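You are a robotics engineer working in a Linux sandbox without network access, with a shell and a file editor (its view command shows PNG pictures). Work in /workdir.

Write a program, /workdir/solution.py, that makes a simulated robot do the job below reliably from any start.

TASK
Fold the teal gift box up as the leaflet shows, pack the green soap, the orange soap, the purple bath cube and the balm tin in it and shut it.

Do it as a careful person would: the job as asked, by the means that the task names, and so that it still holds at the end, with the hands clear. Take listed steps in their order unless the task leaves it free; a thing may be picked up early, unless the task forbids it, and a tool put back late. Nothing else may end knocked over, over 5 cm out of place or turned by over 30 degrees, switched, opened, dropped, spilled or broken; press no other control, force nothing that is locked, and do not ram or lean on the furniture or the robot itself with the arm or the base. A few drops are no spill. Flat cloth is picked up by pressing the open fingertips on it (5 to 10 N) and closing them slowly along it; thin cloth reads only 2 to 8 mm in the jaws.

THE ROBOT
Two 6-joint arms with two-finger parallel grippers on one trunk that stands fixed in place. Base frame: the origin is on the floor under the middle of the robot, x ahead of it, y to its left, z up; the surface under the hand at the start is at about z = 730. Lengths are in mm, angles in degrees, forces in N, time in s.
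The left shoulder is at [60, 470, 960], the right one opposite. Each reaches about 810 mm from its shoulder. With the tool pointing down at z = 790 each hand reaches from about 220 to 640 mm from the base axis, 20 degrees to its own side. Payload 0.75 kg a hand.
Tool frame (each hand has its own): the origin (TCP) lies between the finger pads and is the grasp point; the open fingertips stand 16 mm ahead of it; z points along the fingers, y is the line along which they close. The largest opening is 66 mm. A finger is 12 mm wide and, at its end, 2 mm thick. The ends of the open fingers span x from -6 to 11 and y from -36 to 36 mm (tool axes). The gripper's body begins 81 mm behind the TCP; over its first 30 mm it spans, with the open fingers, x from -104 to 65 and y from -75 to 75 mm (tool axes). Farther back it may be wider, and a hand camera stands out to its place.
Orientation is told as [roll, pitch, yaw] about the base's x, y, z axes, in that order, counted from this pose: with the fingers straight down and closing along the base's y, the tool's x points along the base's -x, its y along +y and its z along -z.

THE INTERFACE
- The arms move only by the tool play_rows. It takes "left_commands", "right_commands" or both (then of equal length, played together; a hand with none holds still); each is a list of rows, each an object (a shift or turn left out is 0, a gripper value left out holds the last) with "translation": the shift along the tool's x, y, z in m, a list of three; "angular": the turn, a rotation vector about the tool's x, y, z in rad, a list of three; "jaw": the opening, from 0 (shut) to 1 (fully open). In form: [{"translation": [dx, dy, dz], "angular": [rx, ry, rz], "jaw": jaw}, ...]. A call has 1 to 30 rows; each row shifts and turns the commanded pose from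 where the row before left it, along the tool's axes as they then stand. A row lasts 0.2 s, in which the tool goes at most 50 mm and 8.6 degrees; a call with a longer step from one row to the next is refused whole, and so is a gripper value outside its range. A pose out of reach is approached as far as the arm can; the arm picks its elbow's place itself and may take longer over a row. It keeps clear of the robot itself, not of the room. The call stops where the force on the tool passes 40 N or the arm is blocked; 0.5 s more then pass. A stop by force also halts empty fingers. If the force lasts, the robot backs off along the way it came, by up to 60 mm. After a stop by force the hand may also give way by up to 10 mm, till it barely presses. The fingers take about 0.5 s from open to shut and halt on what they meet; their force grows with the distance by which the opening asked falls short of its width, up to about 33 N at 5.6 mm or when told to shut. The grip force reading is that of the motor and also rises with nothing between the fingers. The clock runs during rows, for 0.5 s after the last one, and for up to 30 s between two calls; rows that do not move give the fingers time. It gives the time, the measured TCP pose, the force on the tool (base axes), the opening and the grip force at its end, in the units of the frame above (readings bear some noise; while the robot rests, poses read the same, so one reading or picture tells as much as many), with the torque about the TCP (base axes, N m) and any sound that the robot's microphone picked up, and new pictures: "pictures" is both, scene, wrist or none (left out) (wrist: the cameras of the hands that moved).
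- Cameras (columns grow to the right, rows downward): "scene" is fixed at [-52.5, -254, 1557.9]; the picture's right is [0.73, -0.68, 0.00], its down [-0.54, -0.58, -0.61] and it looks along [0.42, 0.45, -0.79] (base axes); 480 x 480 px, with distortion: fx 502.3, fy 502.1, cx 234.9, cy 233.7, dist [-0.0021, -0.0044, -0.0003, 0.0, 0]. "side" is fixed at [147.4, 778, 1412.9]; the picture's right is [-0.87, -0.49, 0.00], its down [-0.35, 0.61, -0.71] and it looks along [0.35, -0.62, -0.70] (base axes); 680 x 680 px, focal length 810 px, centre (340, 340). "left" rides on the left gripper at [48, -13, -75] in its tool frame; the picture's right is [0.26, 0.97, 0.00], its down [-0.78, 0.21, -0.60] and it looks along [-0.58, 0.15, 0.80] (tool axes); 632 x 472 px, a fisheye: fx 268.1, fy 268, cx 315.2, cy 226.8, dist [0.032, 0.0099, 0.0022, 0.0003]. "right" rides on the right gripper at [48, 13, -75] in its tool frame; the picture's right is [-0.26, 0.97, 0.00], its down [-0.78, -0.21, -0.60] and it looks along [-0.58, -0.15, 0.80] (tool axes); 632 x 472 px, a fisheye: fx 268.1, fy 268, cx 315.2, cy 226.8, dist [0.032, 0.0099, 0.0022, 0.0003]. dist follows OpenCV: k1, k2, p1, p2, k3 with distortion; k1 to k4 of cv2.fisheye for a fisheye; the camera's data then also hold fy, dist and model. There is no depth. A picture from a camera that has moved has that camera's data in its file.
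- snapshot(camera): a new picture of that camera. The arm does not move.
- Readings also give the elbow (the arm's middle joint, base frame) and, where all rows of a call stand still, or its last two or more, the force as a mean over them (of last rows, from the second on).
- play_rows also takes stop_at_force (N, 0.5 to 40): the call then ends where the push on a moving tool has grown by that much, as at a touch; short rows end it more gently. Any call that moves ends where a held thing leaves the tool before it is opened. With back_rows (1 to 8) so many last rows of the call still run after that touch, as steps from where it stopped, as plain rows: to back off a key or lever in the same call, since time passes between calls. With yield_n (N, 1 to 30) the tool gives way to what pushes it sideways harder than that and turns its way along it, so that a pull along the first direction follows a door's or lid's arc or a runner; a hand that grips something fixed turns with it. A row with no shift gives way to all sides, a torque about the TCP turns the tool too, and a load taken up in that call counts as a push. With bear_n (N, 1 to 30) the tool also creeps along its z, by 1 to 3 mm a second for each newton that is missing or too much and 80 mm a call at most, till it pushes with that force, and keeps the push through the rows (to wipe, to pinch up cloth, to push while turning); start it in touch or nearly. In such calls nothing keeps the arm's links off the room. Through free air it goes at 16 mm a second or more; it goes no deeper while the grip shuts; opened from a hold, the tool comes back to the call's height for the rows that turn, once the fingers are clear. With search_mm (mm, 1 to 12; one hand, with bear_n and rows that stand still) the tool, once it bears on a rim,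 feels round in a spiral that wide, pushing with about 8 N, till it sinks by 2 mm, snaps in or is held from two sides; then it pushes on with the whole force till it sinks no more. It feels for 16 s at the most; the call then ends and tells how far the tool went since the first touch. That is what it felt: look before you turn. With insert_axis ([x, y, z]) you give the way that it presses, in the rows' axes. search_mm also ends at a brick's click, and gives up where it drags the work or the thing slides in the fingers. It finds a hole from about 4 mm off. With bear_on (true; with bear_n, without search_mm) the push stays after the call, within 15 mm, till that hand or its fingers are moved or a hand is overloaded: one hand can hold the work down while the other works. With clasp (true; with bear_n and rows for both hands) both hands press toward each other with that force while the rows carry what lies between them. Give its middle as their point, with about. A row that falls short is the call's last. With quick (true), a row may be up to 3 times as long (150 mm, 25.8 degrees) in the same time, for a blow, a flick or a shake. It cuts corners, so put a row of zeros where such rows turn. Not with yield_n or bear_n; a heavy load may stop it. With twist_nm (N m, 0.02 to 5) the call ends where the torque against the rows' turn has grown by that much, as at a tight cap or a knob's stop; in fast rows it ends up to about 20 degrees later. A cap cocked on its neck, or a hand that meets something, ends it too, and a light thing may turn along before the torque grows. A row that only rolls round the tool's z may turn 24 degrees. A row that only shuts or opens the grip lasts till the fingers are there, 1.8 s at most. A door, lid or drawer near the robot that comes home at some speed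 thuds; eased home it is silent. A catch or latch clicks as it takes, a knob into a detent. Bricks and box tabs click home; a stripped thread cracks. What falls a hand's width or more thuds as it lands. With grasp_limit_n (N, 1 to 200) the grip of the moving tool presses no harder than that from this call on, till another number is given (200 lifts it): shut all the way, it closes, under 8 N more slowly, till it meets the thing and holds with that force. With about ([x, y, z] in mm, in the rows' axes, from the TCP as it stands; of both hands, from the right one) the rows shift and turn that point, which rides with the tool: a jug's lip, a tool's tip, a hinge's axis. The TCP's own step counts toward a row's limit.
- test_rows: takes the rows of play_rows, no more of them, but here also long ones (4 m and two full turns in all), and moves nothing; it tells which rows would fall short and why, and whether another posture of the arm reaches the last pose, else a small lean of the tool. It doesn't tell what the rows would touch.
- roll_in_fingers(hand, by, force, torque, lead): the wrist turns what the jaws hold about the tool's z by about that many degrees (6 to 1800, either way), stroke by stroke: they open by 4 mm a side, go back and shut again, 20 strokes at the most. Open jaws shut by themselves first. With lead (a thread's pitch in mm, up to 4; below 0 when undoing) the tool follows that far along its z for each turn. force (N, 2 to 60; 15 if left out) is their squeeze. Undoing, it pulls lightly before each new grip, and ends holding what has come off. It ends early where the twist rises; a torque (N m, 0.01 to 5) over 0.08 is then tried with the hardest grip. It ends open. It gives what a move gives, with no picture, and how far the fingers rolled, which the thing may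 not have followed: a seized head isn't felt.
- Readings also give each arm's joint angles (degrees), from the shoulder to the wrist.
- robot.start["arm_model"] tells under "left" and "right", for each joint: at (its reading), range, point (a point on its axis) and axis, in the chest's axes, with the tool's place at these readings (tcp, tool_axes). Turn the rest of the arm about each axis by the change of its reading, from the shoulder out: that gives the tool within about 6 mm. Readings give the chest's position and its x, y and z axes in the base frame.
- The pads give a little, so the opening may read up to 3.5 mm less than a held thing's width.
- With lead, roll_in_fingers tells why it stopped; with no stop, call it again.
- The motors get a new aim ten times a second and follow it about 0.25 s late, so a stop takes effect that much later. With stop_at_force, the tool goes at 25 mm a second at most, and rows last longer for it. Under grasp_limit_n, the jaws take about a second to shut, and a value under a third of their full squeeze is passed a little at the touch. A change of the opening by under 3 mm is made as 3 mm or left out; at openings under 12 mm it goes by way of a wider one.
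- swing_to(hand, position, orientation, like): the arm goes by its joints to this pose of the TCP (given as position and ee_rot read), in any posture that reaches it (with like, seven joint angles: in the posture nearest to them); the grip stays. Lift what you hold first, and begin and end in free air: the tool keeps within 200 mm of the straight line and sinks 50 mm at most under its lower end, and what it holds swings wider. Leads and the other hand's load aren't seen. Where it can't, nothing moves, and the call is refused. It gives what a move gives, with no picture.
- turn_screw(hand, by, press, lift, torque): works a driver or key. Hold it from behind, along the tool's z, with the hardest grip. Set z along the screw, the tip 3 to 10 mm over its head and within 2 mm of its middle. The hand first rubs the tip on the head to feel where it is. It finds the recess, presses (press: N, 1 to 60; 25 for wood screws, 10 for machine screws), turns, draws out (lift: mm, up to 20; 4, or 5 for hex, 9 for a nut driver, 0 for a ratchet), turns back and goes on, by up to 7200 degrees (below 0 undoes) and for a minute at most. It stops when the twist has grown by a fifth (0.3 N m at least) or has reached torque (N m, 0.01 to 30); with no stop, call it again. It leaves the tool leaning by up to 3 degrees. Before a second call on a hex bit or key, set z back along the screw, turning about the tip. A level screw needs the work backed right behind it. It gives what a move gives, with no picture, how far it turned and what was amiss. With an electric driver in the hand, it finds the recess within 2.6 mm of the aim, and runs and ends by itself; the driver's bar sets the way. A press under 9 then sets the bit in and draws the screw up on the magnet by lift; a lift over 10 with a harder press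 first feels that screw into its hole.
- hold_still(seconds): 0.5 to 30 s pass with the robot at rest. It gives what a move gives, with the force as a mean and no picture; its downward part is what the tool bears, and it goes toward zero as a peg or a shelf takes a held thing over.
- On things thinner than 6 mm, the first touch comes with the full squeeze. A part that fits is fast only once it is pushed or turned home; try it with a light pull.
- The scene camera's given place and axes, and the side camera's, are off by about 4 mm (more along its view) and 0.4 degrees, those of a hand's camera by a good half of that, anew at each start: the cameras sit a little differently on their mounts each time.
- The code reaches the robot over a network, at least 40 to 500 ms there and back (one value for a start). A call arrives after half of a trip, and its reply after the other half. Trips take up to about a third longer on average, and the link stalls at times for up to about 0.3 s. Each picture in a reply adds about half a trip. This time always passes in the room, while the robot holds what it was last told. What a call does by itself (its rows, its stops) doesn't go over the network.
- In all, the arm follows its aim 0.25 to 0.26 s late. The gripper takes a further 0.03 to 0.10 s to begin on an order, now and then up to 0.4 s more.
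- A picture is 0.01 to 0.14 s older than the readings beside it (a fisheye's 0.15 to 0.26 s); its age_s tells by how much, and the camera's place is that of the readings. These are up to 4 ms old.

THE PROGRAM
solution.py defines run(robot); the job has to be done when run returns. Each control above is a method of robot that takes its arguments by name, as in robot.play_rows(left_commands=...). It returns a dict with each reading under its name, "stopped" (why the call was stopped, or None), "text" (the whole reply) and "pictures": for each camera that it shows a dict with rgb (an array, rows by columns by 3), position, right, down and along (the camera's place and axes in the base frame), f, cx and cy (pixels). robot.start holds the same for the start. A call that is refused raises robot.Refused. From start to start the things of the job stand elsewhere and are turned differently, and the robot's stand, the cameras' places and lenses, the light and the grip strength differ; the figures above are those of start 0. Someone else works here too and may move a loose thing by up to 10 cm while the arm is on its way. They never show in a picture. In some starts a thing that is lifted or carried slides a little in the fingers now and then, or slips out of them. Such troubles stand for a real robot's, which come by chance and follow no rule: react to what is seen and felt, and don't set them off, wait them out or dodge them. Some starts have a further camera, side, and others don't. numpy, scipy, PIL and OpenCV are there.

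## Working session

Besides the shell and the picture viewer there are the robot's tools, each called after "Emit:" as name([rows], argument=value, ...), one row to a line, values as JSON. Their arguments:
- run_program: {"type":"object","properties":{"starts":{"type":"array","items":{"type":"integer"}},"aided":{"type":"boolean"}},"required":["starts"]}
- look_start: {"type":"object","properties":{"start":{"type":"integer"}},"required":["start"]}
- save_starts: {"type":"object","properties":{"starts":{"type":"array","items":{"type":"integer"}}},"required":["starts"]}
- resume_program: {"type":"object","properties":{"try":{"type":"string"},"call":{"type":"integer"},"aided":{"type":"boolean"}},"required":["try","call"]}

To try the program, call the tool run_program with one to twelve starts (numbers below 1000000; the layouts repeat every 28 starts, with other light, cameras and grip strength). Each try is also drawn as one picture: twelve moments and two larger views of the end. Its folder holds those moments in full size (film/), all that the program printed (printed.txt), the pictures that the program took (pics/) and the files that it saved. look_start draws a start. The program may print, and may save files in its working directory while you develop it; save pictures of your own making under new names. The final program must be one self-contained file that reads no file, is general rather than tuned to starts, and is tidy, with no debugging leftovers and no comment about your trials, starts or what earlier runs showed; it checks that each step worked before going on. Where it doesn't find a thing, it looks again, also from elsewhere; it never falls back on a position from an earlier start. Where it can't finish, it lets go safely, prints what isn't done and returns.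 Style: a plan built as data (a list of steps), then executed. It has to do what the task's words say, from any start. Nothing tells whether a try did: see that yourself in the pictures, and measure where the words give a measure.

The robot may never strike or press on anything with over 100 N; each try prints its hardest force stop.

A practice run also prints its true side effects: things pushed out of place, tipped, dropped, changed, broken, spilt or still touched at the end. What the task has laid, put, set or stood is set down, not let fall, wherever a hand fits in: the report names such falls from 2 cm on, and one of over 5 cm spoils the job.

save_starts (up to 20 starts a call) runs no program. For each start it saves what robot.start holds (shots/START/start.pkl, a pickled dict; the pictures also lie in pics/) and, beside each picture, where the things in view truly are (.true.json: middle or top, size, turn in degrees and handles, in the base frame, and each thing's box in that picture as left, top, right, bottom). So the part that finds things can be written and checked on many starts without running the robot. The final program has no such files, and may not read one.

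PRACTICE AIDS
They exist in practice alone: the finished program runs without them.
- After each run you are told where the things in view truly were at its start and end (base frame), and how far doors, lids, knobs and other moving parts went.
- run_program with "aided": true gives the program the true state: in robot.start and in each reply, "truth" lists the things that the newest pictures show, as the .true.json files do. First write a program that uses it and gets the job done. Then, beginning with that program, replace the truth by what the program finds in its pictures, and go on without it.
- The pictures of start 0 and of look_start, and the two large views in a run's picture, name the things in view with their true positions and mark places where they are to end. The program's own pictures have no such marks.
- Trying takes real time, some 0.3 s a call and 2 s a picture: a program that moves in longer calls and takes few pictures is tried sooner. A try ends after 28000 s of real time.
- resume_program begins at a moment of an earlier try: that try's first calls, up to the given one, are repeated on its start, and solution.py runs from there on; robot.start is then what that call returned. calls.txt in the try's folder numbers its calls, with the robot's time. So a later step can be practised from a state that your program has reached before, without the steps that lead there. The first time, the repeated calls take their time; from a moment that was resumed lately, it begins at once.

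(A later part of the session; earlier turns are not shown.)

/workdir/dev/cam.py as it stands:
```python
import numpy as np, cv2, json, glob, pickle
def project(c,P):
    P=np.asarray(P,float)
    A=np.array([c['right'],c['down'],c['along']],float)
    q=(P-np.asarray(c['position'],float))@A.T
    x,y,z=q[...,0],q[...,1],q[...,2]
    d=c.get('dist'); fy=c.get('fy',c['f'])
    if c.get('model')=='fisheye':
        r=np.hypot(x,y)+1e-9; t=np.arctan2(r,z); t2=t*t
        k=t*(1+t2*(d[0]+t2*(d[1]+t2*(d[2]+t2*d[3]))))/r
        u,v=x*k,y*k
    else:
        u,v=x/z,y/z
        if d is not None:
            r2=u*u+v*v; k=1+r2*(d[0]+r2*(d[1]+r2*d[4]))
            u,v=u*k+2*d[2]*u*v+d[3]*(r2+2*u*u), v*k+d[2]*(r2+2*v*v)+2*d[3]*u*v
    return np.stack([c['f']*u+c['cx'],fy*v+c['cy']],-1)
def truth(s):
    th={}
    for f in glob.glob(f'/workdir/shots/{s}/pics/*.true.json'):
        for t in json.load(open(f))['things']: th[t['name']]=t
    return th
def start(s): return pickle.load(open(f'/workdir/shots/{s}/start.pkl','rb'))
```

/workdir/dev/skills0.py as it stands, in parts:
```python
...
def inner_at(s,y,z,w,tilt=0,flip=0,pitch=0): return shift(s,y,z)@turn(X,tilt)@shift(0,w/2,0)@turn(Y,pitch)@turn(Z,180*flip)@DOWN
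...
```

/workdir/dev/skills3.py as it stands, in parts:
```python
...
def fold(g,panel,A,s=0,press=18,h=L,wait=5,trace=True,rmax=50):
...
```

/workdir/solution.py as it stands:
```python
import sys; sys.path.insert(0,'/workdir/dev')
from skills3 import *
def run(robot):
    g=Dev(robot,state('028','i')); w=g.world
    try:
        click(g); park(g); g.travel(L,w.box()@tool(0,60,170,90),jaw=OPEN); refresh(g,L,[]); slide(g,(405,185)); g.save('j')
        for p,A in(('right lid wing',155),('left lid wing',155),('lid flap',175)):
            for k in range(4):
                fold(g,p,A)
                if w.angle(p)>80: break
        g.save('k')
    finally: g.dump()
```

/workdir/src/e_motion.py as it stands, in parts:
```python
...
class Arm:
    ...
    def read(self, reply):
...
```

```bash
cd /workdir; cat dev/skills2.py dev/skills3.py dev/hull.py dev/mock.py dev/sheet.py
```

```text
from skills1 import *
def rolled(g,s,roll,lx):
    def N(u,z,w=0,r=roll,l=lx): return front(g,s,u-w*np.cos(np.radians(r)),z-w*np.sin(np.radians(r)),r,l,w)
    def O(u,z,w=0,r=roll,l=lx): return front(g,s,u,z,r,l,w)
    return N,O
def curl(g,psi=145,s=0,depth=22):
    w=g.world; F=w.crease('front wall'); a=w.angle("front wall"); a0=a; th=sum(w.angle(p) for p in('front wall','wall top','inner wall'))
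    def point(p,r): a=np.interp(p,(105,psi-10),(a0,2)); return polar(53.9,a)+polar(4.9,a+8)+polar(r,p)
    P=lambda p,d=depth:w.crease('front wall')@over(s,*point(p,53-d)[1:],max(p,70)-90,flip)
    flip=pick_flip(g,L,F,lambda f:[over(s,50,40,t,f) for t in(-20,0,25,55)])
    g.travel(L,P(th,-20),jaw=44,height=TABLE+120); g.look(L); g.settle(L,lambda:P(th),within=2,looks=0)
    g.stay(L,jaw=0,hold=0); g.say('pinched',L,F)
    g.follow(L,[P(p) for p in steps(th,psi,5)],push=(0,0,-1),hold=1); pause(g,5); g.say("bent",L,F)
    g.follow(L,[P(p) for p in steps(psi,110,6)]); g.stay(L,jaw=22,hold=0); g.move(L,P(110,-25)); g.move(L,shift(z=30)@P(100,-30),jaw=OPEN)
    refresh(g,L,['front wall','wall top','inner wall'],F)
def roll_front(g,s=-25,roll=44,lx=4,wd=50,up=77):
    w=g.world; Fy=w.box()[:3,1]; N,O=rolled(g,s,roll,lx); a0=w.angle('front wall'); rad=np.radians
    apex=lambda a:(-58*np.cos(rad(a)),58*np.sin(rad(a)))
    u0,z0=apex(a0); z0=max(z0-12,8)
    g.travel(R,N(-110,70),jaw=OPEN,height=TABLE+110); g.look(R); g.stay(R,jaw=0,hold=0)
    g.move(R,N(-100,25)); g.settle(R,lambda:N(u0-22,z0),within=2,looks=0); g.say('before',R)
    A=steps(a0,up-5,4); ws=[float(np.clip((a-38)*1.6,0,wd)) for a in A]; ws=[x if x>12 else 0 for x in ws]
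    g.move(R,N(u0-4,z0),step=6)
    g.follow(R,[N(apex(a)[0]-1,max(z0,apex(a)[1]-10),x) for a,x in zip(A,ws)],jaw=ws,push=Fy); g.say('pushed',R)
    g.follow(R,[N(u,z,wd) for u,z in((-19,52),(-19,60),(-19,68),(-14,75),(-6,80),(3,83))],jaw=wd,hold=1); g.say('apex',R)
    uo=lambda z,a:-z/np.tan(rad(a))-.75
    g.move(R,O(uo(46,up),46,wd),step=5,push=Fy,hold=1); g.say('over',R)
    def pose(phi):
        a=np.interp(phi,(-60,-10),(86,up)); rho=np.interp(phi,(-70,-30,0,30),(31,32,35,42)); r=np.interp(phi,(-70,-30,0),(20,34,roll)); l=np.interp(phi,(-70,0),(-20,lx))
        un,zn=vec(*apex(a))+(rho*np.cos(rad(phi))-2*np.sin(rad(phi)),rho*np.sin(rad(phi))+2*np.cos(rad(phi)))
        zo=25
        for _ in range(4): x=(un-uo(zo,a))/np.cos(rad(r)); zo=zn-x*np.sin(rad(r))
        return O(uo(zo,a),zo,x,r,l),x
    for p0,p1 in((30,5),(5,-20),(-20,-45),(-45,-68)):
        P,ws=zip(*[pose(p) for p in steps(p0,p1,5)]); g.follow(R,P,jaw=list(ws),push=-2*Z,hold=1); g.say(f'down{p1}',R)
    g.save('h')
def park(g,h=R): g.travel(h,tool(330,-170,900,0) if h==R else tool(330,380,900,0),jaw=OPEN,height=TABLE+130)
def bend(g,panel,to=147,s=0,flip=None,h=L,wait=5,depth=21):
    w=g.world; th=w.angle(panel); Ln=LENGTH[panel]
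    ye=Ln*np.cos(np.radians(th)); ze=Ln*np.sin(np.radians(th)); z0=max(3,ze-depth)
    yi=z0/np.tan(np.radians(th)); lo,hi=min(yi,ye)-7,max(yi,ye)+7; op=max(hi-lo,24); mid=(lo+hi)/2
    depth=ze-z0; tilt=to-90
    if flip is None: flip=pick_flip(g,h,w.crease(panel),lambda f:[turn(X,a)@over(s,0,35,0,f) for a in(0,tilt/2,tilt)])
    g.travel(h,w.crease(panel)@over(s,mid,ze+25,0,flip),jaw=op); g.look(h)
    ok=g.settle(h,lambda:w.crease(panel)@over(s,mid,z0,0,flip),within=2)
    F=w.crease(panel); path=[];jaws=[]
    for a in steps(th,85,6):
        e=polar(Ln,a); gap=depth/np.tan(np.radians(a))
        path.append(F@over(s,e[1]-gap/2,e[2]-depth,0,flip)); jaws.append(max(0,gap-3))
    g.follow(h,[F@over(s,(ye+yi)/2,z0,0,flip)],jaw=max(0,ye-yi-3),hold=1,grasp_limit_n=200)
    P=over(s,0,Ln-depth,0,flip)
    g.follow(h,path+[F@P]*2,jaw=jaws+[0,0])
    g.follow(h,[F@turn(X,a)@P for a in steps(0,tilt,5)],push=(0,0,-2),hold=1); pause(g,wait); g.say('bent',h,F)
    g.follow(h,[F@turn(X,a)@P for a in steps(tilt,3,8)]); g.stay(h,jaw=24,hold=0)
    g.move(h,shift(z=70)@g.goal(h),jaw=OPEN); refresh(g,h,[panel],F)
def lock_front(g,s=-25,pull=65):
    w=g.world; N,O=rolled(g,s,20,-20)
    g.stay(R,jaw=0,hold=2); let_go(g,L,120); g.say('left gone',R)
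    B=w.box(); T=g.goal(R); g.move(R,shift(*(-pull*B[:3,1]))@T,step=8,push=-2*Z,hold=1); w.x[:2]-=pull*B[:2,1]; g.say('pulled',R)
    for r in(12,3):
        g.move(R,O(-.75,24,6,r,-20),swing=3,push=-3*Z,hold=2); g.say(f'roll {r}',R)
    pause(g,3); g.say('held',R); g.save('i')
from hull import *
sin=lambda a:np.sin(np.radians(a)); cos=lambda a:np.cos(np.radians(a))
def click(g):
    w=g.world
    g.stay(R,jaw=12,hold=1); g.move(R,turn(w.box()[:3,1],-11,g.goal(R)[:3,3])@g.goal(R),swing=3); g.stay(R,jaw=0,hold=4,grasp_limit_n=5,push=-1*Z); g.say('eased',R)
    P=tool(72,-56,54,90,8,18)@shift(0,-34,0); w.loosen(4,2)
    g.travel(L,w.box()@shift(10,30,40)@P,jaw=OPEN,height=TABLE+150); g.look(L); print(w.x[:3]); g.settle(L,lambda:w.box()@shift(z=12)@P,within=1.3,looks=0); g.say('above')
    for f in(8,14,20,25):
        g.move(L,w.box()@P,push=-f*Z,finger=34,hold=4); heard=g.reply.get('heard'); g.say(f'press {f}')
        if heard: break
    g.stay(R,jaw=24,hold=1,grasp_limit_n=200)
    g.move(L,shift(z=5)@g.tip(L),step=3); g.move(L,shift(0,40,50)@g.goal(L)); g.move(R,shift(0,-10,70)@g.goal(R)); g.say('away',R)
def fold(g,panel,A,s=0,press=18,h=L,wait=5,trace=True,rmax=50):
    w=g.world; th=w.angle(panel); Ln=LENGTH[panel]; crease=lambda:w.crease(panel)
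    ye=Ln*cos(min(th,90)); ze=Ln*sin(th); flat=ze<2
    D=min(OPEN-ye-(4.5 if flat else 6),10 if flat else 44 if A>165 else 30); op=D+ye+(4.5 if flat else 6)
    tilt=-1.5 if flat else min(2.5,-1.5+(ze-2)*.6)
    rs=np.arange(15,rmax+.1,1.); roll=rs[np.abs(90+rs+np.degrees(np.arcsin(np.minimum(1,D*cos(rs)/Ln)))-A).argmin()]
    e=max(ze-op*sin(tilt),1); slides=(e+D*sin(roll))/Ln>.6
    if not slides: roll=rmax
    flip=pick_flip(g,h,crease(),lambda f:[inner_at(s,-D,0,op,a,f) for a in(0,roll/2,roll)]); sg=1 if flip else -1
    g.travel(h,crease()@inner_at(s,-D,ze+25,op,tilt,flip),jaw=op,height=TABLE+70); g.look(h)
    ok=g.settle(h,lambda:crease()@inner_at(s,-D,6,op,tilt,flip),within=1.3); F=crease()
    P=lambda wd,r:F@inner_at(s,-D,.75,wd,r,flip)
    pu=dict(push=(0,0,-14 if flat else -press),finger=0 if flat else sg*op/2)
    g.move(h,P(op,tilt),step=2,hold=1,**pu)
    gap=lambda r:max(np.sqrt(max(Ln**2-(e+D*sin(r))**2,0))+D*cos(r),D/cos(roll)+5)
    if flat: g.stay(h,jaw=ye+D-4,hold=0,grasp_limit_n=18,**pu); g.say('squeezed',h,F,None)
    rs=[tilt]+list(steps(tilt,roll,4)); ws=[gap(r) for r in rs]
    g.follow(h,[P(x,r) for x,r in zip(ws,rs)],jaw=[x-(12 if ze<15 else 3) for x in ws],push=(0,0,-22 if flat else -press),finger=sg*ws[-1]/2,grasp_limit_n=8); g.say(f'rolled {roll} D{D:.0f} want w{ws[-1]:.0f}',h,F)
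    x=ws[-1]
    if slides:
        a=90+roll+np.degrees(np.arcsin(min(1,D*cos(roll)/Ln))); end=D*sin(180-a)/sin(180-a+roll)+1.5; ws=list(steps(x,end,4)); x=end
        g.follow(h,[P(x,roll) for x in ws],jaw=ws[:-1]+[0],push=(0,0,-12),finger=sg*end/2,grasp_limit_n=10,hold=2); g.say(f'closed want a{a:.0f} w{end:.0f}',h,F); pause(g,wait)
    ws=list(steps(x,OPEN,14))
    g.follow(h,[F@shift(z=3*k/len(ws))@inner_at(s,-D,.75,x,roll-10*k/len(ws),flip) for k,x in enumerate(ws,1)],jaw=ws,grasp_limit_n=200)
    g.move(h,F@inner_at(s,-D-5,Ln+20,OPEN,roll/2,flip)); refresh(g,h,[panel],F)
from skills2 import *
def parts(hand,w):
    sy=-1 if hand=='left' else 1
    B=dict(rail=((-36,28),(-77,77),(92,128)),block=((-124,-36),(-25,25),(110,160)),stalk=((20,63),(sy*13-16,sy*13+16),(82,112)),body=((-33,33),(-33,33),(128,240)))
    for s in(1,-1):
        for h0,h1 in((0,6),(6,14),(14,24),(24,36),(36,50),(50,66),(66,92)):
            h=min((h0+h1)/2,66); B[f'f{s}_{h0}']=((-4.8-.35*h,4.8+.21*h),tuple(sorted((s*w/2,s*(w/2+2.7+.4*h)))),(h0,h1))
    return B
def cloud(hand,w,fingers=True):
    P=[];N=[]
    for n,b in parts(hand,w).items():
        if n[0]=='f' and not fingers: continue
        g=np.stack(np.meshgrid(*[np.linspace(a,c,int((c-a)/6)+2) for a,c in b],indexing='ij'),-1); m=np.ones(g.shape[:3],bool); m[1:-1,1:-1,1:-1]=0
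        P.append(g[m]*(1,1,-1)); N+=[n]*m.sum()
    return np.vstack(P),np.array(N)
def hands(TL,wl,TR,wr):
    P,N=cloud('left',wl); P=apply(inverse(TR)@TL,P)*(1,1,-1); best=(1e9,)
    for n,b in parts('right',wr).items():
        b=np.array(b,float); d=np.maximum(b[:,0]-P,P-b[:,1]); d=norm(np.maximum(d,0))+np.minimum(d.max(1),0); best=min(best,(round(d.min()),str(N[d.argmin()]),n))
    return best
def angles_of(**k): 
    inv={v:n for n,v in SHORT.items()}; a=np.zeros(14)
    for s,v in k.items(): a[INDEX[inv[s]]-1]=v
    return a
def card(hand,T,w,angles,skip=(),hmin=14):
    P,N=cloud(hand,w); k=-P[:,2]>=hmin; P=apply(T,P[k]); N=N[k]; res=[(round(P[:,2].min()),str(N[P[:,2].argmin()]),'table')]
    for i,M in enumerate(placed_panels(np.eye(4),angles)):
        if SHORT[NAMES[i]] in skip: continue
        Q=apply(inverse(M),P); o=np.maximum((Q[:,:2]@BOUNDS[i,:,:2].T+BOUNDS[i,:,2]).max(1),0); d=np.hypot(o,Q[:,2]); res.append((round(d.min()),str(N[d.argmin()]),SHORT[NAMES[i]]))
    return sorted(res)[:3]
"""kinematic stand-in for crash tests: python3 dev/mock.py START"""
import sys,os,runpy,json; sys.path.insert(0,'/workdir/dev')
import lib
from lib import *
from cam import start, truth
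class Mock:
    class Refused(Exception): pass
    def __init__(s,n):
        s.start=start(n); s.start['truth']=list(truth(n).values()); s.t=0
        s.arm={h:Arm(h,s.start) for h in HANDS}; s.T={h:a.reading@inverse(TIP) for h,a in s.arm.items()}; s.q={h:a.q for h,a in s.arm.items()}; s.w={h:66. for h in HANDS}
    def reply(s):
        l={'stopped':None,'time':s.t,'text':'','pictures':{}}
        for h in HANDS:
            T=s.T[h]; q=np.zeros(7); q[JOINTS]=s.q[h]
            l.update({h+'_position':T[:3,3],h+'_ee_rot':Rotation.from_matrix(T[:3,:3]@DOWN[:3,:3]).as_euler('xyz',degrees=True),h+'_joint angles':q,h+'_width':s.w[h],h+'_grip_force':0,h+'_torque':[0,0,0],h+'_contact_force':[0,0,0]})
        return l
    def play_rows(s,**k):
        for h in HANDS:
            rows=k.get(h+'_commands') or []; assert len(rows)<=30
            for r in rows:
                t=np.array(r.get('translation',(0,0,0)))*1000; a=np.degrees(r.get('angular',(0,0,0))); assert norm(t)<=50 and norm(a)<=8.6
                s.T[h]=s.T[h]@shift(*t)@turn(a); s.q[h],e=s.arm[h].chain.solve(s.T[h]@TIP,s.q[h]); s.t+=.2
                if 'jaw' in r: s.w[h]=r['jaw']*66
        s.t+=.6; return s.reply()
    def hold_still(s,seconds): return s.reply()
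    def snapshot(s,camera):
        d=dict(s.start['pictures'][camera])
        if camera in HANDS:
            C=s.T[camera]@TIP@s.arm[camera].given_mount; d.update(position=C[:3,3],right=C[:3,0],down=C[:3,1],along=C[:3,2])
        return {'pictures':{camera:d}}
if __name__=='__main__':
    sys.argv[2:]=[os.path.abspath(x) for x in sys.argv[2:]]; os.makedirs('/tmp/mock',exist_ok=True); os.chdir('/tmp/mock')
    time.sleep=lambda t:0; lib.World.observe=lambda *a,**k:100
    if len(sys.argv)>2:
        d=pickle.load(open(sys.argv[2],'rb')); m=Mock(int(sys.argv[1]))
        for h,a in d['arms'].items(): m.T[h]=a.command@inverse(TIP); m.q[h]=a.q
        m.start={**m.start,**m.reply(),'pictures':m.start['pictures']}
    else: m=Mock(int(sys.argv[1]))
    runpy.run_path('/workdir/solution.py')['run'](m)
import sys,glob,cv2,numpy as np,json
sys.path.insert(0,'/workdir/dev')
from cam import project
# sheet.py run cam first last [cols] [x y z half]
run=sorted(glob.glob(f'/workdir/runs/{sys.argv[1]}*'))[-1]; cams=sys.argv[2].split(','); a,b=int(sys.argv[3]),int(sys.argv[4]); cols=int(sys.argv[5]) if len(sys.argv)>5 else 4
W=1600//cols; out=[]
for f in sorted(glob.glob(run+'/pics/*.png')):
    n,c=f.split('/')[-1][:-4].split('_')
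    if c not in cams or not a<=int(n)<=b: continue
    im=cv2.imread(f)
    if c in('left','right'): im=im[::-1,::-1][:,40:-40]
    elif len(sys.argv)>6:
        cd=json.load(open(f[:-4]+'.json')); P=np.array(sys.argv[6:9],float); u=project(cd,P); r=int(float(sys.argv[9])*cd['f']/np.linalg.norm(P-cd['position']))
        im=cv2.getRectSubPix(im,(2*r,int(1.6*r)),(float(u[0]),float(u[1])))
    im=cv2.resize(im,(W,int(W*.8)),interpolation=cv2.INTER_CUBIC if im.shape[1]<W else cv2.INTER_AREA); cv2.putText(im,n,(4,18),0,.6,(0,0,255),2); out.append(im)
while len(out)%cols: out.append(out[0]*0)
cv2.imwrite('/tmp/m0.png',np.vstack([np.hstack(out[i:i+cols]) for i in range(0,len(out),cols)])); print(run,len(out))
```

View /workdir/start0/pics/000_side.png

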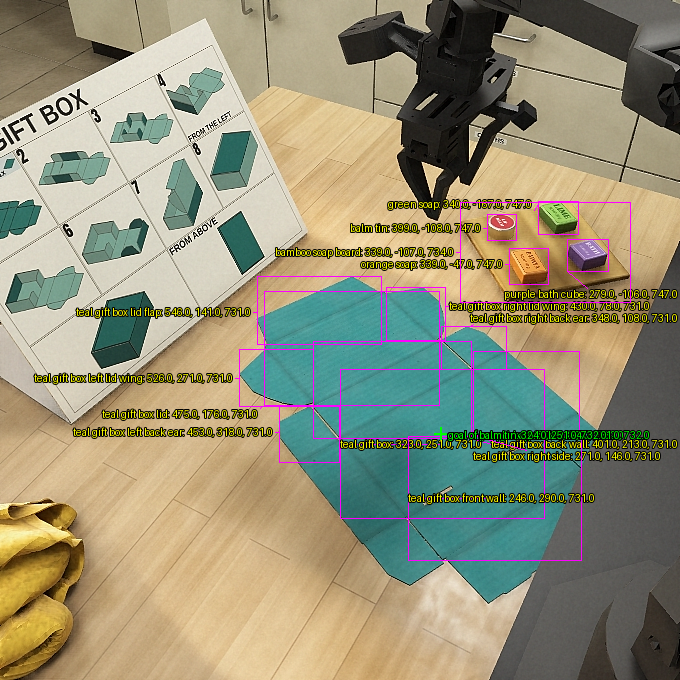

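```bash
cd /workdir; python3 - <<'E'
import re
s=open('dev/skills3.py').read()
s=s.replace("def fold(g,panel,A,s=0,press=18,h=L,wait=5,trace=True,rmax=50):\n","def fold(g,panel,A,s=0,press=18,h=L,wait=5,trace=True,rmax=50):\n    pitch=20 if panel.startswith('right') else 0\n")
s=s.replace("inner_at(s,-D,0,op,a,f)","inner_at(s,-D,0,op,a,f,pitch)").replace("op,tilt,flip)","op,tilt,flip,pitch)").replace("wd,r,flip)","wd,r,flip,pitch)").replace("roll-10*k/len(ws),flip)","roll-10*k/len(ws),flip,pitch)").replace("OPEN,roll/2,flip)","OPEN,roll/2,flip,pitch)")
open('dev/skills3.py','w').write(s)
E
python3 dev/mock.py 19 runs/028_start19/state_i.pkl 2>&1 | tail -30 | cut -c1-170; python3 -c "
import json;print(json.dumps(json.load(open('start0/pics/000_side.true.json')),indent=0)[:100])" ; ls start0 start0/pics shots/19 shots/19/*
```

```text
498 t78 rolled 50 D10 want w53: [ -2.1 -16.7  -9.5] [46.3 12.9 15.1] err[ -2.1 -23.6 -30.4] F[0. 0. 0.] w40.636297925192906 g0.0 | (rs=89) (ls=89) (rfe=90) (lfe=90) (rbe=
502 t80 released: [ 0.5 18.  94.3] [27.6 17.5  9.2] err[ 0.5  3.1 13.2] F[0. 0. 0.] w66.0 g0.0 | (rs=89) (ls=89) (rfe=90) (lfe=90) (rbe=84) (lbe=87) (fw=90) (wt=54) (iw=1
508 t86 squeezed: [  1.9  10.7 -16.4] [-3.5 19.2 -0.5] err[  1.9 -10.1 -16.3] F[0. 0. 0.] w53.198713477904136 g0.0 | (rs=89) (ls=89) (rfe=90) (lfe=90) (rbe=84) (lbe=87) (
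510 t90 rolled 50 D10 want w53: [ -1.8 -16.2  -9.2] [46.4 12.9 15.1] err[ -1.8 -23.1 -30.1] F[0. 0. 0.] w40.636297925192906 g0.0 | (rs=89) (ls=89) (rfe=90) (lfe=90) (rbe=
514 t92 released: [ 0.7 18.4 94.7] [27.7 17.5  9.2] err[ 0.7  3.5 13.5] F[0. 0. 0.] w66.0 g0.0 | (rs=89) (ls=89) (rfe=90) (lfe=90) (rbe=84) (lbe=87) (fw=90) (wt=54) (iw=1
521 t100 squeezed: [ 1.5 27.4 -4.8] [   0.3    0.3 -179.9] err[ 1.5  6.5 -4.7] F[0. 0. 0.] w53.18869355518717 g0.0 | (rs=89) (ls=89) (rfe=90) (lfe=90) (rbe=84) (lbe=87) (
523 t103 rolled 50 D10 want w52: [-0.8  5.4  6. ] [-48.7  -0.5 179.9] err[ -0.8  -1.5 -14.8] F[0. 0. 0.] w40.48847243822665 g0.0 | (rs=89) (ls=89) (rfe=90) (lfe=90) (rbe=
527 t105 released: [-1.5 12.1 88.7] [-23.6  -0.3 179.8] err[-1.5 -2.8  7.5] F[0. 0. 0.] w66.0 g0.0 | (rs=89) (ls=89) (rfe=90) (lfe=90) (rbe=84) (lbe=87) (fw=90) (wt=54) (
533 t111 squeezed: [ 1.2 27.2 -4.7] [   0.3    0.3 -180. ] err[ 1.2  6.4 -4.7] F[0. 0. 0.] w53.18869355518717 g0.0 | (rs=89) (ls=89) (rfe=90) (lfe=90) (rbe=84) (lbe=87) (
535 t115 rolled 50 D10 want w52: [-0.9  5.3  6. ] [-48.7  -0.5 179.9] err[ -0.9  -1.6 -14.8] F[0. 0. 0.] w40.48847243822665 g0.0 | (rs=89) (ls=89) (rfe=90) (lfe=90) (rbe=
539 t117 released: [-1.6 11.9 88.7] [-23.5  -0.3 179.8] err[-1.6 -3.   7.6] F[0. 0. 0.] w66.0 g0.0 | (rs=89) (ls=89) (rfe=90) (lfe=90) (rbe=84) (lbe=87) (fw=90) (wt=54) (
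545 t123 squeezed: [ 1.2 27.1 -4.7] [   0.3    0.3 -180. ] err[ 1.2  6.2 -4.6] F[0. 0. 0.] w53.18869355518717 g0.0 | (rs=89) (ls=89) (rfe=90) (lfe=90) (rbe=84) (lbe=87) (
547 t127 rolled 50 D10 want w52: [-0.9  5.1  6.1] [-48.7  -0.5 179.9] err[ -0.9  -1.7 -14.8] F[0. 0. 0.] w40.48847243822665 g0.0 | (rs=89) (ls=89) (rfe=90) (lfe=90) (rbe=
551 t129 released: [-1.6 11.8 88.8] [-23.5  -0.3 179.8] err[-1.6 -3.1  7.6] F[0. 0. 0.] w66.0 g0.0 | (rs=89) (ls=89) (rfe=90) (lfe=90) (rbe=84) (lbe=87) (fw=90) (wt=54) (
557 t135 squeezed: [ 1.2 26.9 -4.6] [   0.3    0.3 -180. ] err[ 1.2  6.1 -4.6] F[0. 0. 0.] w53.18869355518717 g0.0 | (rs=89) (ls=89) (rfe=90) (lfe=90) (rbe=84) (lbe=87) (
559 t138 rolled 50 D10 want w52: [-0.9  5.   6.1] [-48.7  -0.5 179.9] err[ -0.9  -1.8 -14.8] F[0. 0. 0.] w40.48847243822665 g0.0 | (rs=89) (ls=89) (rfe=90) (lfe=90) (rbe=
563 t140 released: [-1.6 11.7 88.8] [-23.5  -0.3 179.8] err[-1.6 -3.2  7.7] F[0. 0. 0.] w66.0 g0.0 | (rs=89) (ls=89) (rfe=90) (lfe=90) (rbe=84) (lbe=87) (fw=90) (wt=54) (
569 t148 squeezed: [-8.6 20.  -9. ] [-1.6  1.6 -0.1] err[-8.6 -0.6 -8.9] F[0. 0. 0.] w52.799997517947894 g0.0 | (rs=89) (ls=89) (rfe=90) (lfe=90) (rbe=84) (lbe=87) (fw=90
571 t152 rolled 50 D10 want w52: [-10.1   0.8   1.1] [47.7  1.4  1.1] err[-10.1  -6.  -19.6] F[0. 0. 0.] w40.298513905485535 g0.0 | (rs=89) (ls=89) (rfe=90) (lfe=90) (rbe
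575 t154 released: [ 3.2 13.7 90.5] [24.5 -1.3 -0.1] err[ 3.2 -1.2  9.8] F[0. 0. 0.] w66.0 g0.0 | (rs=89) (ls=89) (rfe=90) (lfe=90) (rbe=84) (lbe=87) (fw=90) (wt=54) (iw=
581 t160 squeezed: [-8.5 20.1 -8.9] [-1.6  1.6 -0. ] err[-8.5 -0.5 -8.9] F[0. 0. 0.] w52.799997517947894 g0.0 | (rs=89) (ls=89) (rfe=90) (lfe=90) (rbe=84) (lbe=87) (fw=90
583 t163 rolled 50 D10 want w52: [-9.9  0.8  1.2] [47.7  1.3  1.1] err[ -9.9  -6.  -19.6] F[0. 0. 0.] w40.298513905485535 g0.0 | (rs=89) (ls=89) (rfe=90) (lfe=90) (rbe=84
587 t165 released: [ 3.3 13.7 90.6] [24.5 -1.4 -0.1] err[ 3.3 -1.2  9.8] F[0. 0. 0.] w66.0 g0.0 | (rs=89) (ls=89) (rfe=90) (lfe=90) (rbe=84) (lbe=87) (fw=90) (wt=54) (iw=
593 t171 squeezed: [-8.4 20.2 -8.9] [-1.6  1.6 -0. ] err[-8.4 -0.5 -8.9] F[0. 0. 0.] w52.799997517947894 g0.0 | (rs=89) (ls=89) (rfe=90) (lfe=90) (rbe=84) (lbe=87) (fw=90
595 t175 rolled 50 D10 want w52: [-9.8  0.8  1.3] [47.7  1.3  1.1] err[ -9.8  -6.  -19.5] F[0. 0. 0.] w40.298513905485535 g0.0 | (rs=89) (ls=89) (rfe=90) (lfe=90) (rbe=84
599 t177 released: [ 3.4 13.8 90.7] [24.5 -1.4 -0. ] err[ 3.4 -1.1  9.9] F[0. 0. 0.] w66.0 g0.0 | (rs=89) (ls=89) (rfe=90) (lfe=90) (rbe=84) (lbe=87) (fw=90) (wt=54) (iw=
605 t183 squeezed: [-8.4 20.2 -8.9] [-1.6  1.6 -0. ] err[-8.4 -0.4 -8.8] F[0. 0. 0.] w52.799997517947894 g0.0 | (rs=89) (ls=89) (rfe=90) (lfe=90) (rbe=84) (lbe=87) (fw=90
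607 t186 rolled 50 D10 want w52: [-9.7  0.8  1.3] [47.7  1.2  1.1] err[ -9.7  -6.  -19.5] F[0. 0. 0.] w40.298513905485535 g0.0 | (rs=89) (ls=89) (rfe=90) (lfe=90) (rbe=84
611 t188 released: [ 3.5 13.8 90.7] [24.5 -1.4 -0. ] err[ 3.5 -1.1 10. ] F[0. 0. 0.] w66.0 g0.0 | (rs=89) (ls=89) (rfe=90) (lfe=90) (rbe=84) (lbe=87) (fw=90) (wt=54) (iw=
## saved k call 611
shots/19/start.pkl

shots/19:
pics
start.pkl

shots/19/pics:
000_left.json
000_left.png
000_left.true.json
000_right.json
000_right.png
000_right.true.json
000_scene.json
000_scene.png
000_scene.true.json
000_side.json
000_side.png
000_side.true.json

start0:
pics

start0/pics:
000_left.json
000_left.png
000_right.json
000_right.png
000_scene.json
000_scene.png
000_side.json
000_side.pngTraceback (most recent call last):
  File "<string>", line 2, in <module>
    import json;print(json.dumps(json.load(open('start0/pics/000_side.true.json')),indent=0)[:100])
                                           ~~~~^^^^^^^^^^^^^^^^^^^^^^^^^^^^^^^^^^
FileNotFoundError: [Errno 2] No such file or directory: 'start0/pics/000_side.true.json'
```

Emit:
resume_program(try="028_start19", call=430, aided=true)

```text
start 19: the program ran to its end; ended at 879 s after 137 calls; force stops 2, the hardest at 40 N; side effects: none; picture: runs/034_start19/film.png
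truly, at the start (base frame, mm): teal gift box middle [380.0, 225.0, 731.0], turned -8.0 degrees; green soap middle [463.0, -88.0, 747.0], turned -146.0 degrees; teal gift box inside top [380.0, 226.0, 732.0], turned -8.0 degrees; orange soap middle [346.0, -58.0, 747.0], turned -153.0 degrees; purple bath cube middle [388.0, -131.0, 747.0], turned -144.0 degrees; balm tin middle [421.0, -15.0, 747.0], turned -150.0 degrees; teal gift box front wall middle [368.0, 139.0, 731.0], turned to -0.0 degrees (shut 90.0, open 0.0); teal gift box wall top middle [364.0, 110.0, 731.0], turned to -0.0 degrees (shut 90.0, open 0.0); teal gift box inner wall middle [360.0, 81.0, 731.0], turned to 0.0 degrees (shut 90.0, open 0.0); teal gift box right front ear middle [485.0, 123.0, 731.0], turned to -0.0 degrees (shut 90.0, open 0.0); teal gift box right side middle [497.0, 209.0, 731.0], turned to -0.0 degrees (shut 90.0, open 0.0); teal gift box left front ear middle [251.0, 155.0, 731.0], turned to -0.0 degrees (shut 90.0, open 0.0); teal gift box left side middle [263.0, 241.0, 731.0], turned to -0.0 degrees (shut 90.0, open 0.0); teal gift box back wall middle [392.0, 311.0, 731.0], turned to -0.0 degrees (shut 90.0, open 0.0); bamboo soap board middle [404.0, -73.0, 734.0], turned -150.0 degrees; teal gift box right back ear middle [508.0, 294.0, 731.0], turned to 0.0 degrees (shut 90.0, open 0.0)
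truly, at the end (base frame, mm): teal gift box middle [412.0, 163.0, 731.0], turned -5.0 degrees; green soap middle [463.0, -88.0, 747.0], turned -146.0 degrees; teal gift box inside top [412.0, 165.0, 732.0], turned -5.0 degrees; orange soap middle [346.0, -58.0, 747.0], turned -153.0 degrees; purple bath cube middle [388.0, -131.0, 747.0], turned -144.0 degrees; balm tin middle [421.0, -15.0, 747.0], turned -150.0 degrees; teal gift box lid flap middle [430.0, 387.0, 754.0], turned to 94.0 degrees (shut 90.0, open 0.0); teal gift box lid middle [425.0, 333.0, 731.0], turned to 0.2 degrees (shut 90.0, open 0.0); teal gift box left lid wing middle [339.0, 343.0, 751.0], turned to 92.1 degrees (shut 90.0, open 0.0); teal gift box right lid wing middle [516.0, 329.0, 751.0], turned to 81.1 degrees (shut 90.0, open 0.0); teal gift box back wall middle [419.0, 250.0, 731.0], turned to -0.3 degrees (shut 90.0, open 0.0); teal gift box left back ear middle [354.0, 227.0, 758.0], turned to 86.4 degrees (shut 90.0, open 0.0); teal gift box right back ear middle [479.0, 218.0, 758.0], turned to 84.3 degrees (shut 90.0, open 0.0); bamboo soap board middle [404.0, -73.0, 734.0], turned -150.0 degrees; teal gift box left side middle [321.0, 171.0, 758.0], turned to 89.3 degrees (shut 90.0, open 0.0); teal gift box right side middle [503.0, 156.0, 758.0], turned to 89.3 degrees (shut 90.0, open 0.0)
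truly, parts that move: teal gift box front wall turns from 90 (shut) to 0 (open) degrees: -0 at the start, -0 to 90.5 on the way, 89.5 at the end; teal gift box wall top turns from 90 (shut) to 0 (open) degrees: -0 at the start, -0 to 90.4 on the way, 89.9 at the end; teal gift box inner wall turns from 90 (shut) to 0 (open) degrees: 0 at the start, 0 to 125.9 on the way, 89.4 at the end; teal gift box right front ear turns from 90 (shut) to 0 (open) degrees: -0 at the start, -0 to 90 on the way, 90 at the end; teal gift box right side turns from 90 (shut) to 0 (open) degrees: -0 at the start, -0 to 89.3 on the way, 89.3 at the end; teal gift box left front ear turns from 90 (shut) to 0 (open) degrees: -0 at the start, -0 to 90 on the way, 89.6 at the end; teal gift box left side turns from 90 (shut) to 0 (open) degrees: -0 at the start, -0 to 89.3 on the way, 89.3 at the end; teal gift box back wall turns from 90 (shut) to 0 (open) degrees: -0 at the start, -2.5 to 0.4 on the way, -0.3 at the end
  -0.7 -179.7] err[0. 0. 0.] F[ 0. -0.  5.] w45.5 g3.6 | (rs=89) ls=89 (rfe=90) lfe=90 rbe=84 lbe=86 (fw=90) (wt=90) (iw=89) rlw=81 llw=83 box 392 181 731 y-3 t0
520 t810 closed want a153 w9: [ -0.9 -15.    4.8] [ -50.    -0.5 -179.9] err[-0.9 -1.2  0.5] F[ 1. 12. 27.] w6.7 g22.1 | rs=89 ls=89 (rfe=90) (lfe=90) rbe=84 lbe=86 (fw=90) (wt=90) (iw=89) rlw=81 llw=156 box 391 181 731 y-3 t0
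525 t819 released: [ 0.3  2.8 82.8] [-24.6  -0.5 179.5] err[ 0.3 -5.4  2.2] F[ -2. -10.  -2.] w65.9 g0.1 | (rs=89) ls=89 (rfe=90) lfe=90 rbe=84 lbe=86 (fw=90) (wt=90) (iw=89) rlw=81 llw=92 box 401 180 731 y-2 t0
534 t833 squeezed: [-3.7 19.1  0.6] [-1.5  0.3 -0.2] err[-3.7 -1.5  0.6] F[-0. -2. 15.] w55.9 g8.0 | rs=89 ls=89 (rfe=90) (lfe=90) rbe=84 lbe=86 (fw=90) (wt=90) (iw=89) rlw=81 llw=92 box 401 180 731 y-2 t0
!! 535 stopped in row 14 (left hand): the held thing left the tool; the commanded pose is now the measured one {}
536 t837 rolled 50 D10 want w52: [-3.7  4.8 17.7] [48.1 -0.2  0.5] err[0. 0. 0.] F[ 0. -1.  5.] w41.1 g0.1 | rs=89 ls=89 (rfe=90) (lfe=90) rbe=84 lbe=86 (fw=90) (wt=90) (iw=89) flap=20 rlw=81 llw=92 box 402 181 731 y-2 t0
540 t840 released: [ 2.3 16.5 87.8] [24.9 -1.2 -0.2] err[2.4 1.6 7. ] F[ 9. -5. -4.] w65.9 g0.1 | rs=89 ls=89 (rfe=90) (lfe=90) rbe=84 lbe=86 (fw=90) (wt=90) (iw=89) flap=20 rlw=81 llw=92 box 405 179 731 y-3 t0
549 t853 rolled 50 D16 want w50: [-2.6  1.  20.8] [49.7 -0.2  0.2] err[-2.6  1.   1. ] F[-13.  10.  28.] w47.4 g5.4 | rs=89 ls=89 (rfe=90) (lfe=90) rbe=84 lbe=86 (fw=90) (wt=90) (iw=89) flap=81 rlw=81 llw=92 box 405 179 731 y-3 t0
553 t856 released: [ 2.6  8.5 86.8] [25.2 -1.4 -0. ] err[ 2.6 -0.4  6. ] F[ 8. -4. -4.] w65.5 g0.0 | rs=89 ls=89 (rfe=90) (lfe=90) rbe=84 lbe=86 (fw=90) (wt=90) (iw=89) flap=39 rlw=81 llw=92 box 406 173 731 y-4 t0
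560 t866 rolled 50.0 D24 want w42: [ -3.  -10.8  16.3] [49.1 -0.3  0.3] err[-3.1 -0.7 -0.6] F[-12.   7.  28.] w37.4 g0.1 | rs=89 ls=89 (rfe=90) (lfe=90) rbe=84 lbe=86 (fw=90) (wt=90) (iw=89) flap=108 rlw=81 llw=92 box 406 173 731 y-4 t0
562 t869 closed want a159 w10: [ -2.8 -18.5   4.9] [50.1  0.2  0.2] err[-2.8  1.7  0.1] F[-13.   7.  22.] w7.4 g20.0 | rs=89 ls=89 (rfe=90) (lfe=90) rbe=84 lbe=86 (fw=90) (wt=90) (iw=89) flap=159 rlw=81 llw=92 box 406 176 731 y-4 t0
567 t878 released: [ 3.6  1.5 86.8] [25.1 -1.5  0.1] err[3.6 0.2 6.1] F[10. -4. -3.] w65.9 g0.0 | rs=89 ls=89 (rfe=90) (lfe=90) rbe=84 lbe=86 (fw=90) (wt=90) (iw=89) flap=94 rlw=81 llw=92 box 412 163 731 y-5 t0
## saved k call 567
```

```bash
cd /workdir; cut -c1-260 runs/034_start19/printed.txt | sed 's/(\?rs=89)\? (\?ls=89)\? (\?rfe=90)\? (\?lfe=90)\?//; s/(\?fw=90)\? (\?wt=90)\? (\?iw=89)\?//; s/(\?rbe=84)\? (\?lbe=86)\?//' | head -48; ls runs/034_start19/pics | tail -3
```

```text
resumed 430
434 t691 eased: [-25.8 -58.2  26.7] [  2.7 -31.2   0.3] err[-0.8 -0.9  2.5] F[-0. -6.  4.] w7.0 g4.0 |   fw=90 wt=52 iw=126 bw=-1 (lid=-1) (llw=1) box 333 147 731 y-4 t0
[335.7 141.3  -4.1]
441 t701 above: [105.4 -57.9  60.9] [ 8.2 18.  91.4] err[-0.3 -1.2 -0.4] F[-7.  4.  1.] w65.9 g0.0 |   fw=90 wt=52 iw=125 (lid=-1) (llw=1) box 334 147 731 y-4 t0
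443 t703 press 8: [104.8 -56.2  53.4] [ 8.4 18.  91. ] err[-0.8  0.5  4.1] F[ 3. -1. 17.] w65.9 g0.6 |   fw=90 wt=56 iw=124 bw=-1 (lid=-1) (llw=1) box 334 148 732 y-5 t1
445 t705 press 14: [105.  -56.4  53.2] [ 8.2 18.3 91.2] err[-0.7  0.3  3.9] F[ 8. -5. 22.] w65.9 g0.7 |   fw=90 wt=63 iw=117 bw=-1 (lid=-1) (llw=1) box 334 148 733 y-5 t2
!! 446 None {'heard': 'click, click'}
447 t707 press 20: [105.  -54.9  51.3] [ 7.9 17.9 91. ] err[-0.6  1.8  2. ] F[ 3. -3. 26.] w65.9 g0.8 |   fw=90 wt=89 iw=91 bw=-1 (lid=-1) (llw=1) box 334 147 732 y-4 t1
452 t712 away: [-31.5 -66.1  91.8] [  2.3 -31.   -1.4] err[-1.6 -2.2 -2.3] F[ 3. 20. -4.] w24.4 g0.1 |    (lid=-1) (llw=1) box 333 148 731 y-4 t0
456 t718 released: [  1.9  58.9 173.4] [-0.2  0.3 90.1] err[1.6 1.2 2.6] F[ 9. -7. -2.] w65.9 g0.1 |    (llw=1) box 333 148 731 y-4 t0
slide (405, 185) [402.9 178.4  -0. ]    (llw=1) box 401 185 731 y0 t0
## saved j call 463
472 t744 squeezed: [ 0.3 21.1  2.4] [-1.4 19.6 -0.3] err[0.3 0.3 2.5] F[-4. -8. 23.] w56.2 g6.8 |    llw=1 box 401 185 731 y0 t0
474 t747 rolled 50 D10 want w53: [-1.3  5.6 21.1] [50.1 10.6 16.3] err[-0.3 -1.4  0.3] F[-2.  5. 28.] w48.8 g7.3 |    rlw=58 llw=1 box 404 182 731 y1 t0
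478 t750 released: [-2.  15.5 82.3] [26.5 17.8  8.8] err[-2.1  0.6  1.3] F[-1. -1. -6.] w65.9 g0.0 |    rlw=26 llw=1 box 394 184 731 y0 t0
486 t762 rolled 50.0 D18 want w47: [ 0.7 -3.4 19.7] [50.2 11.  16.3] err[ 0.8 -1.3  0.3] F[ 0.  7. 20.] w45.1 g2.7 |    rlw=92 llw=1 box 393 183 731 y0 t0
488 t765 closed want a154 w9: [  1.7 -14.1   6.2] [50.5 11.8 15.4] err[1.7 0.4 1.8] F[-0. 10. 26.] w9.2 g9.1 |    rlw=138 llw=1 box 393 183 731 y0 t0
493 t774 released: [ 0.7  7.5 83.1] [26.6 17.8  8.7] err[0.7 0.2 2. ] F[-1. -2. -5.] w65.9 g0.2 |    rlw=81 llw=1 box 386 184 731 y-1 t0
502 t786 squeezed: [ 0.  20.8  0.1] [  1.6  -0.2 179.9] err[-0.  -0.1  0.2] F[-1. -0. 18.] w56.2 g7.3 |    rlw=81 llw=1 box 386 184 731 y-1 t0
!! 503 stopped in row 14 (left hand): the force on the tool passed its limit at 40 N (the readings are from after the stop); the commanded pose is now the measured one {}
504 t789 rolled 50 D10 want w53: [-0.1 12.  18.6] [ -42.2   -0.7 -179.5] err[0. 0. 0.] F[-2. -7. -2.] w46.2 g0.1 |    rlw=81 llw=24 box 388 182 731 y-2 t0
508 t792 released: [ 4.3 12.9 81.1] [-23.5  -0.3 180. ] err[ 4.2 -2.   0.7] F[-2. -9. -2.] w65.9 g0.0 |    rlw=81 llw=24 box 392 181 731 y-3 t0
!! 517 stopped in row 13 (left hand): the force on the tool passed its limit at 40 N (the readings are from after the stop); the commanded pose is now the measured one {}
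518 t807 rolled 50.0 D17 want w48: [-0.7  0.8 21.7] [ -50.4   -0.7 -179.7] err[0. 0. 0.] F[ 0. -0.  5.] w45.5 g3.6 |    rlw=81 llw=83 box 392 181 731 y-3 t0
520 t810 closed want a153 w9: [ -0.9 -15.    4.8] [ -50.    -0.5 -179.9] err[-0.9 -1.2  0.5] F[ 1. 12. 27.] w6.7 g22.1 |    rlw=81 llw=156 box 391 181 731 y-3 t0
525 t819 released: [ 0.3  2.8 82.8] [-24.6  -0.5 179.5] err[ 0.3 -5.4  2.2] F[ -2. -10.  -2.] w65.9 g0.1 |    rlw=81 llw=92 box 401 180 731 y-2 t0
534 t833 squeezed: [-3.7 19.1  0.6] [-1.5  0.3 -0.2] err[-3.7 -1.5  0.6] F[-0. -2. 15.] w55.9 g8.0 |    rlw=81 llw=92 box 401 180 731 y-2 t0
!! 535 stopped in row 14 (left hand): the held thing left the tool; the commanded pose is now the measured one {}
536 t837 rolled 50 D10 want w52: [-3.7  4.8 17.7] [48.1 -0.2  0.5] err[0. 0. 0.] F[ 0. -1.  5.] w41.1 g0.1 |    flap=20 rlw=81 llw=92 box 402 181 731 y-2 t0
540 t840 released: [ 2.3 16.5 87.8] [24.9 -1.2 -0.2] err[2.4 1.6 7. ] F[ 9. -5. -4.] w65.9 g0.1 |    flap=20 rlw=81 llw=92 box 405 179 731 y-3 t0
549 t853 rolled 50 D16 want w50: [-2.6  1.  20.8] [49.7 -0.2  0.2] err[-2.6  1.   1. ] F[-13.  10.  28.] w47.4 g5.4 |    flap=81 rlw=81 llw=92 box 405 179 731 y-3 t0
553 t856 released: [ 2.6  8.5 86.8] [25.2 -1.4 -0. ] err[ 2.6 -0.4  6. ] F[ 8. -4. -4.] w65.5 g0.0 |    flap=39 rlw=81 llw=92 box 406 173 731 y-4 t0
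560 t866 rolled 50.0 D24 want w42: [ -3.  -10.8  16.3] [49.1 -0.3  0.3] err[-3.1 -0.7 -0.6] F[-12.   7.  28.] w37.4 g0.1 |    flap=108 rlw=81 llw=92 box 406 173 731 y-4 t0
562 t869 closed want a159 w10: [ -2.8 -18.5   4.9] [50.1  0.2  0.2] err[-2.8  1.7  0.1] F[-13.   7.  22.] w7.4 g20.0 |    flap=159 rlw=81 llw=92 box 406 176 731 y-4 t0
567 t878 released: [ 3.6  1.5 86.8] [25.1 -1.5  0.1] err[3.6 0.2 6.1] F[10. -4. -3.] w65.9 g0.0 |    flap=94 rlw=81 llw=92 box 412 163 731 y-5 t0
## saved k call 567
633_side.png
634_left.json
634_left.png
```

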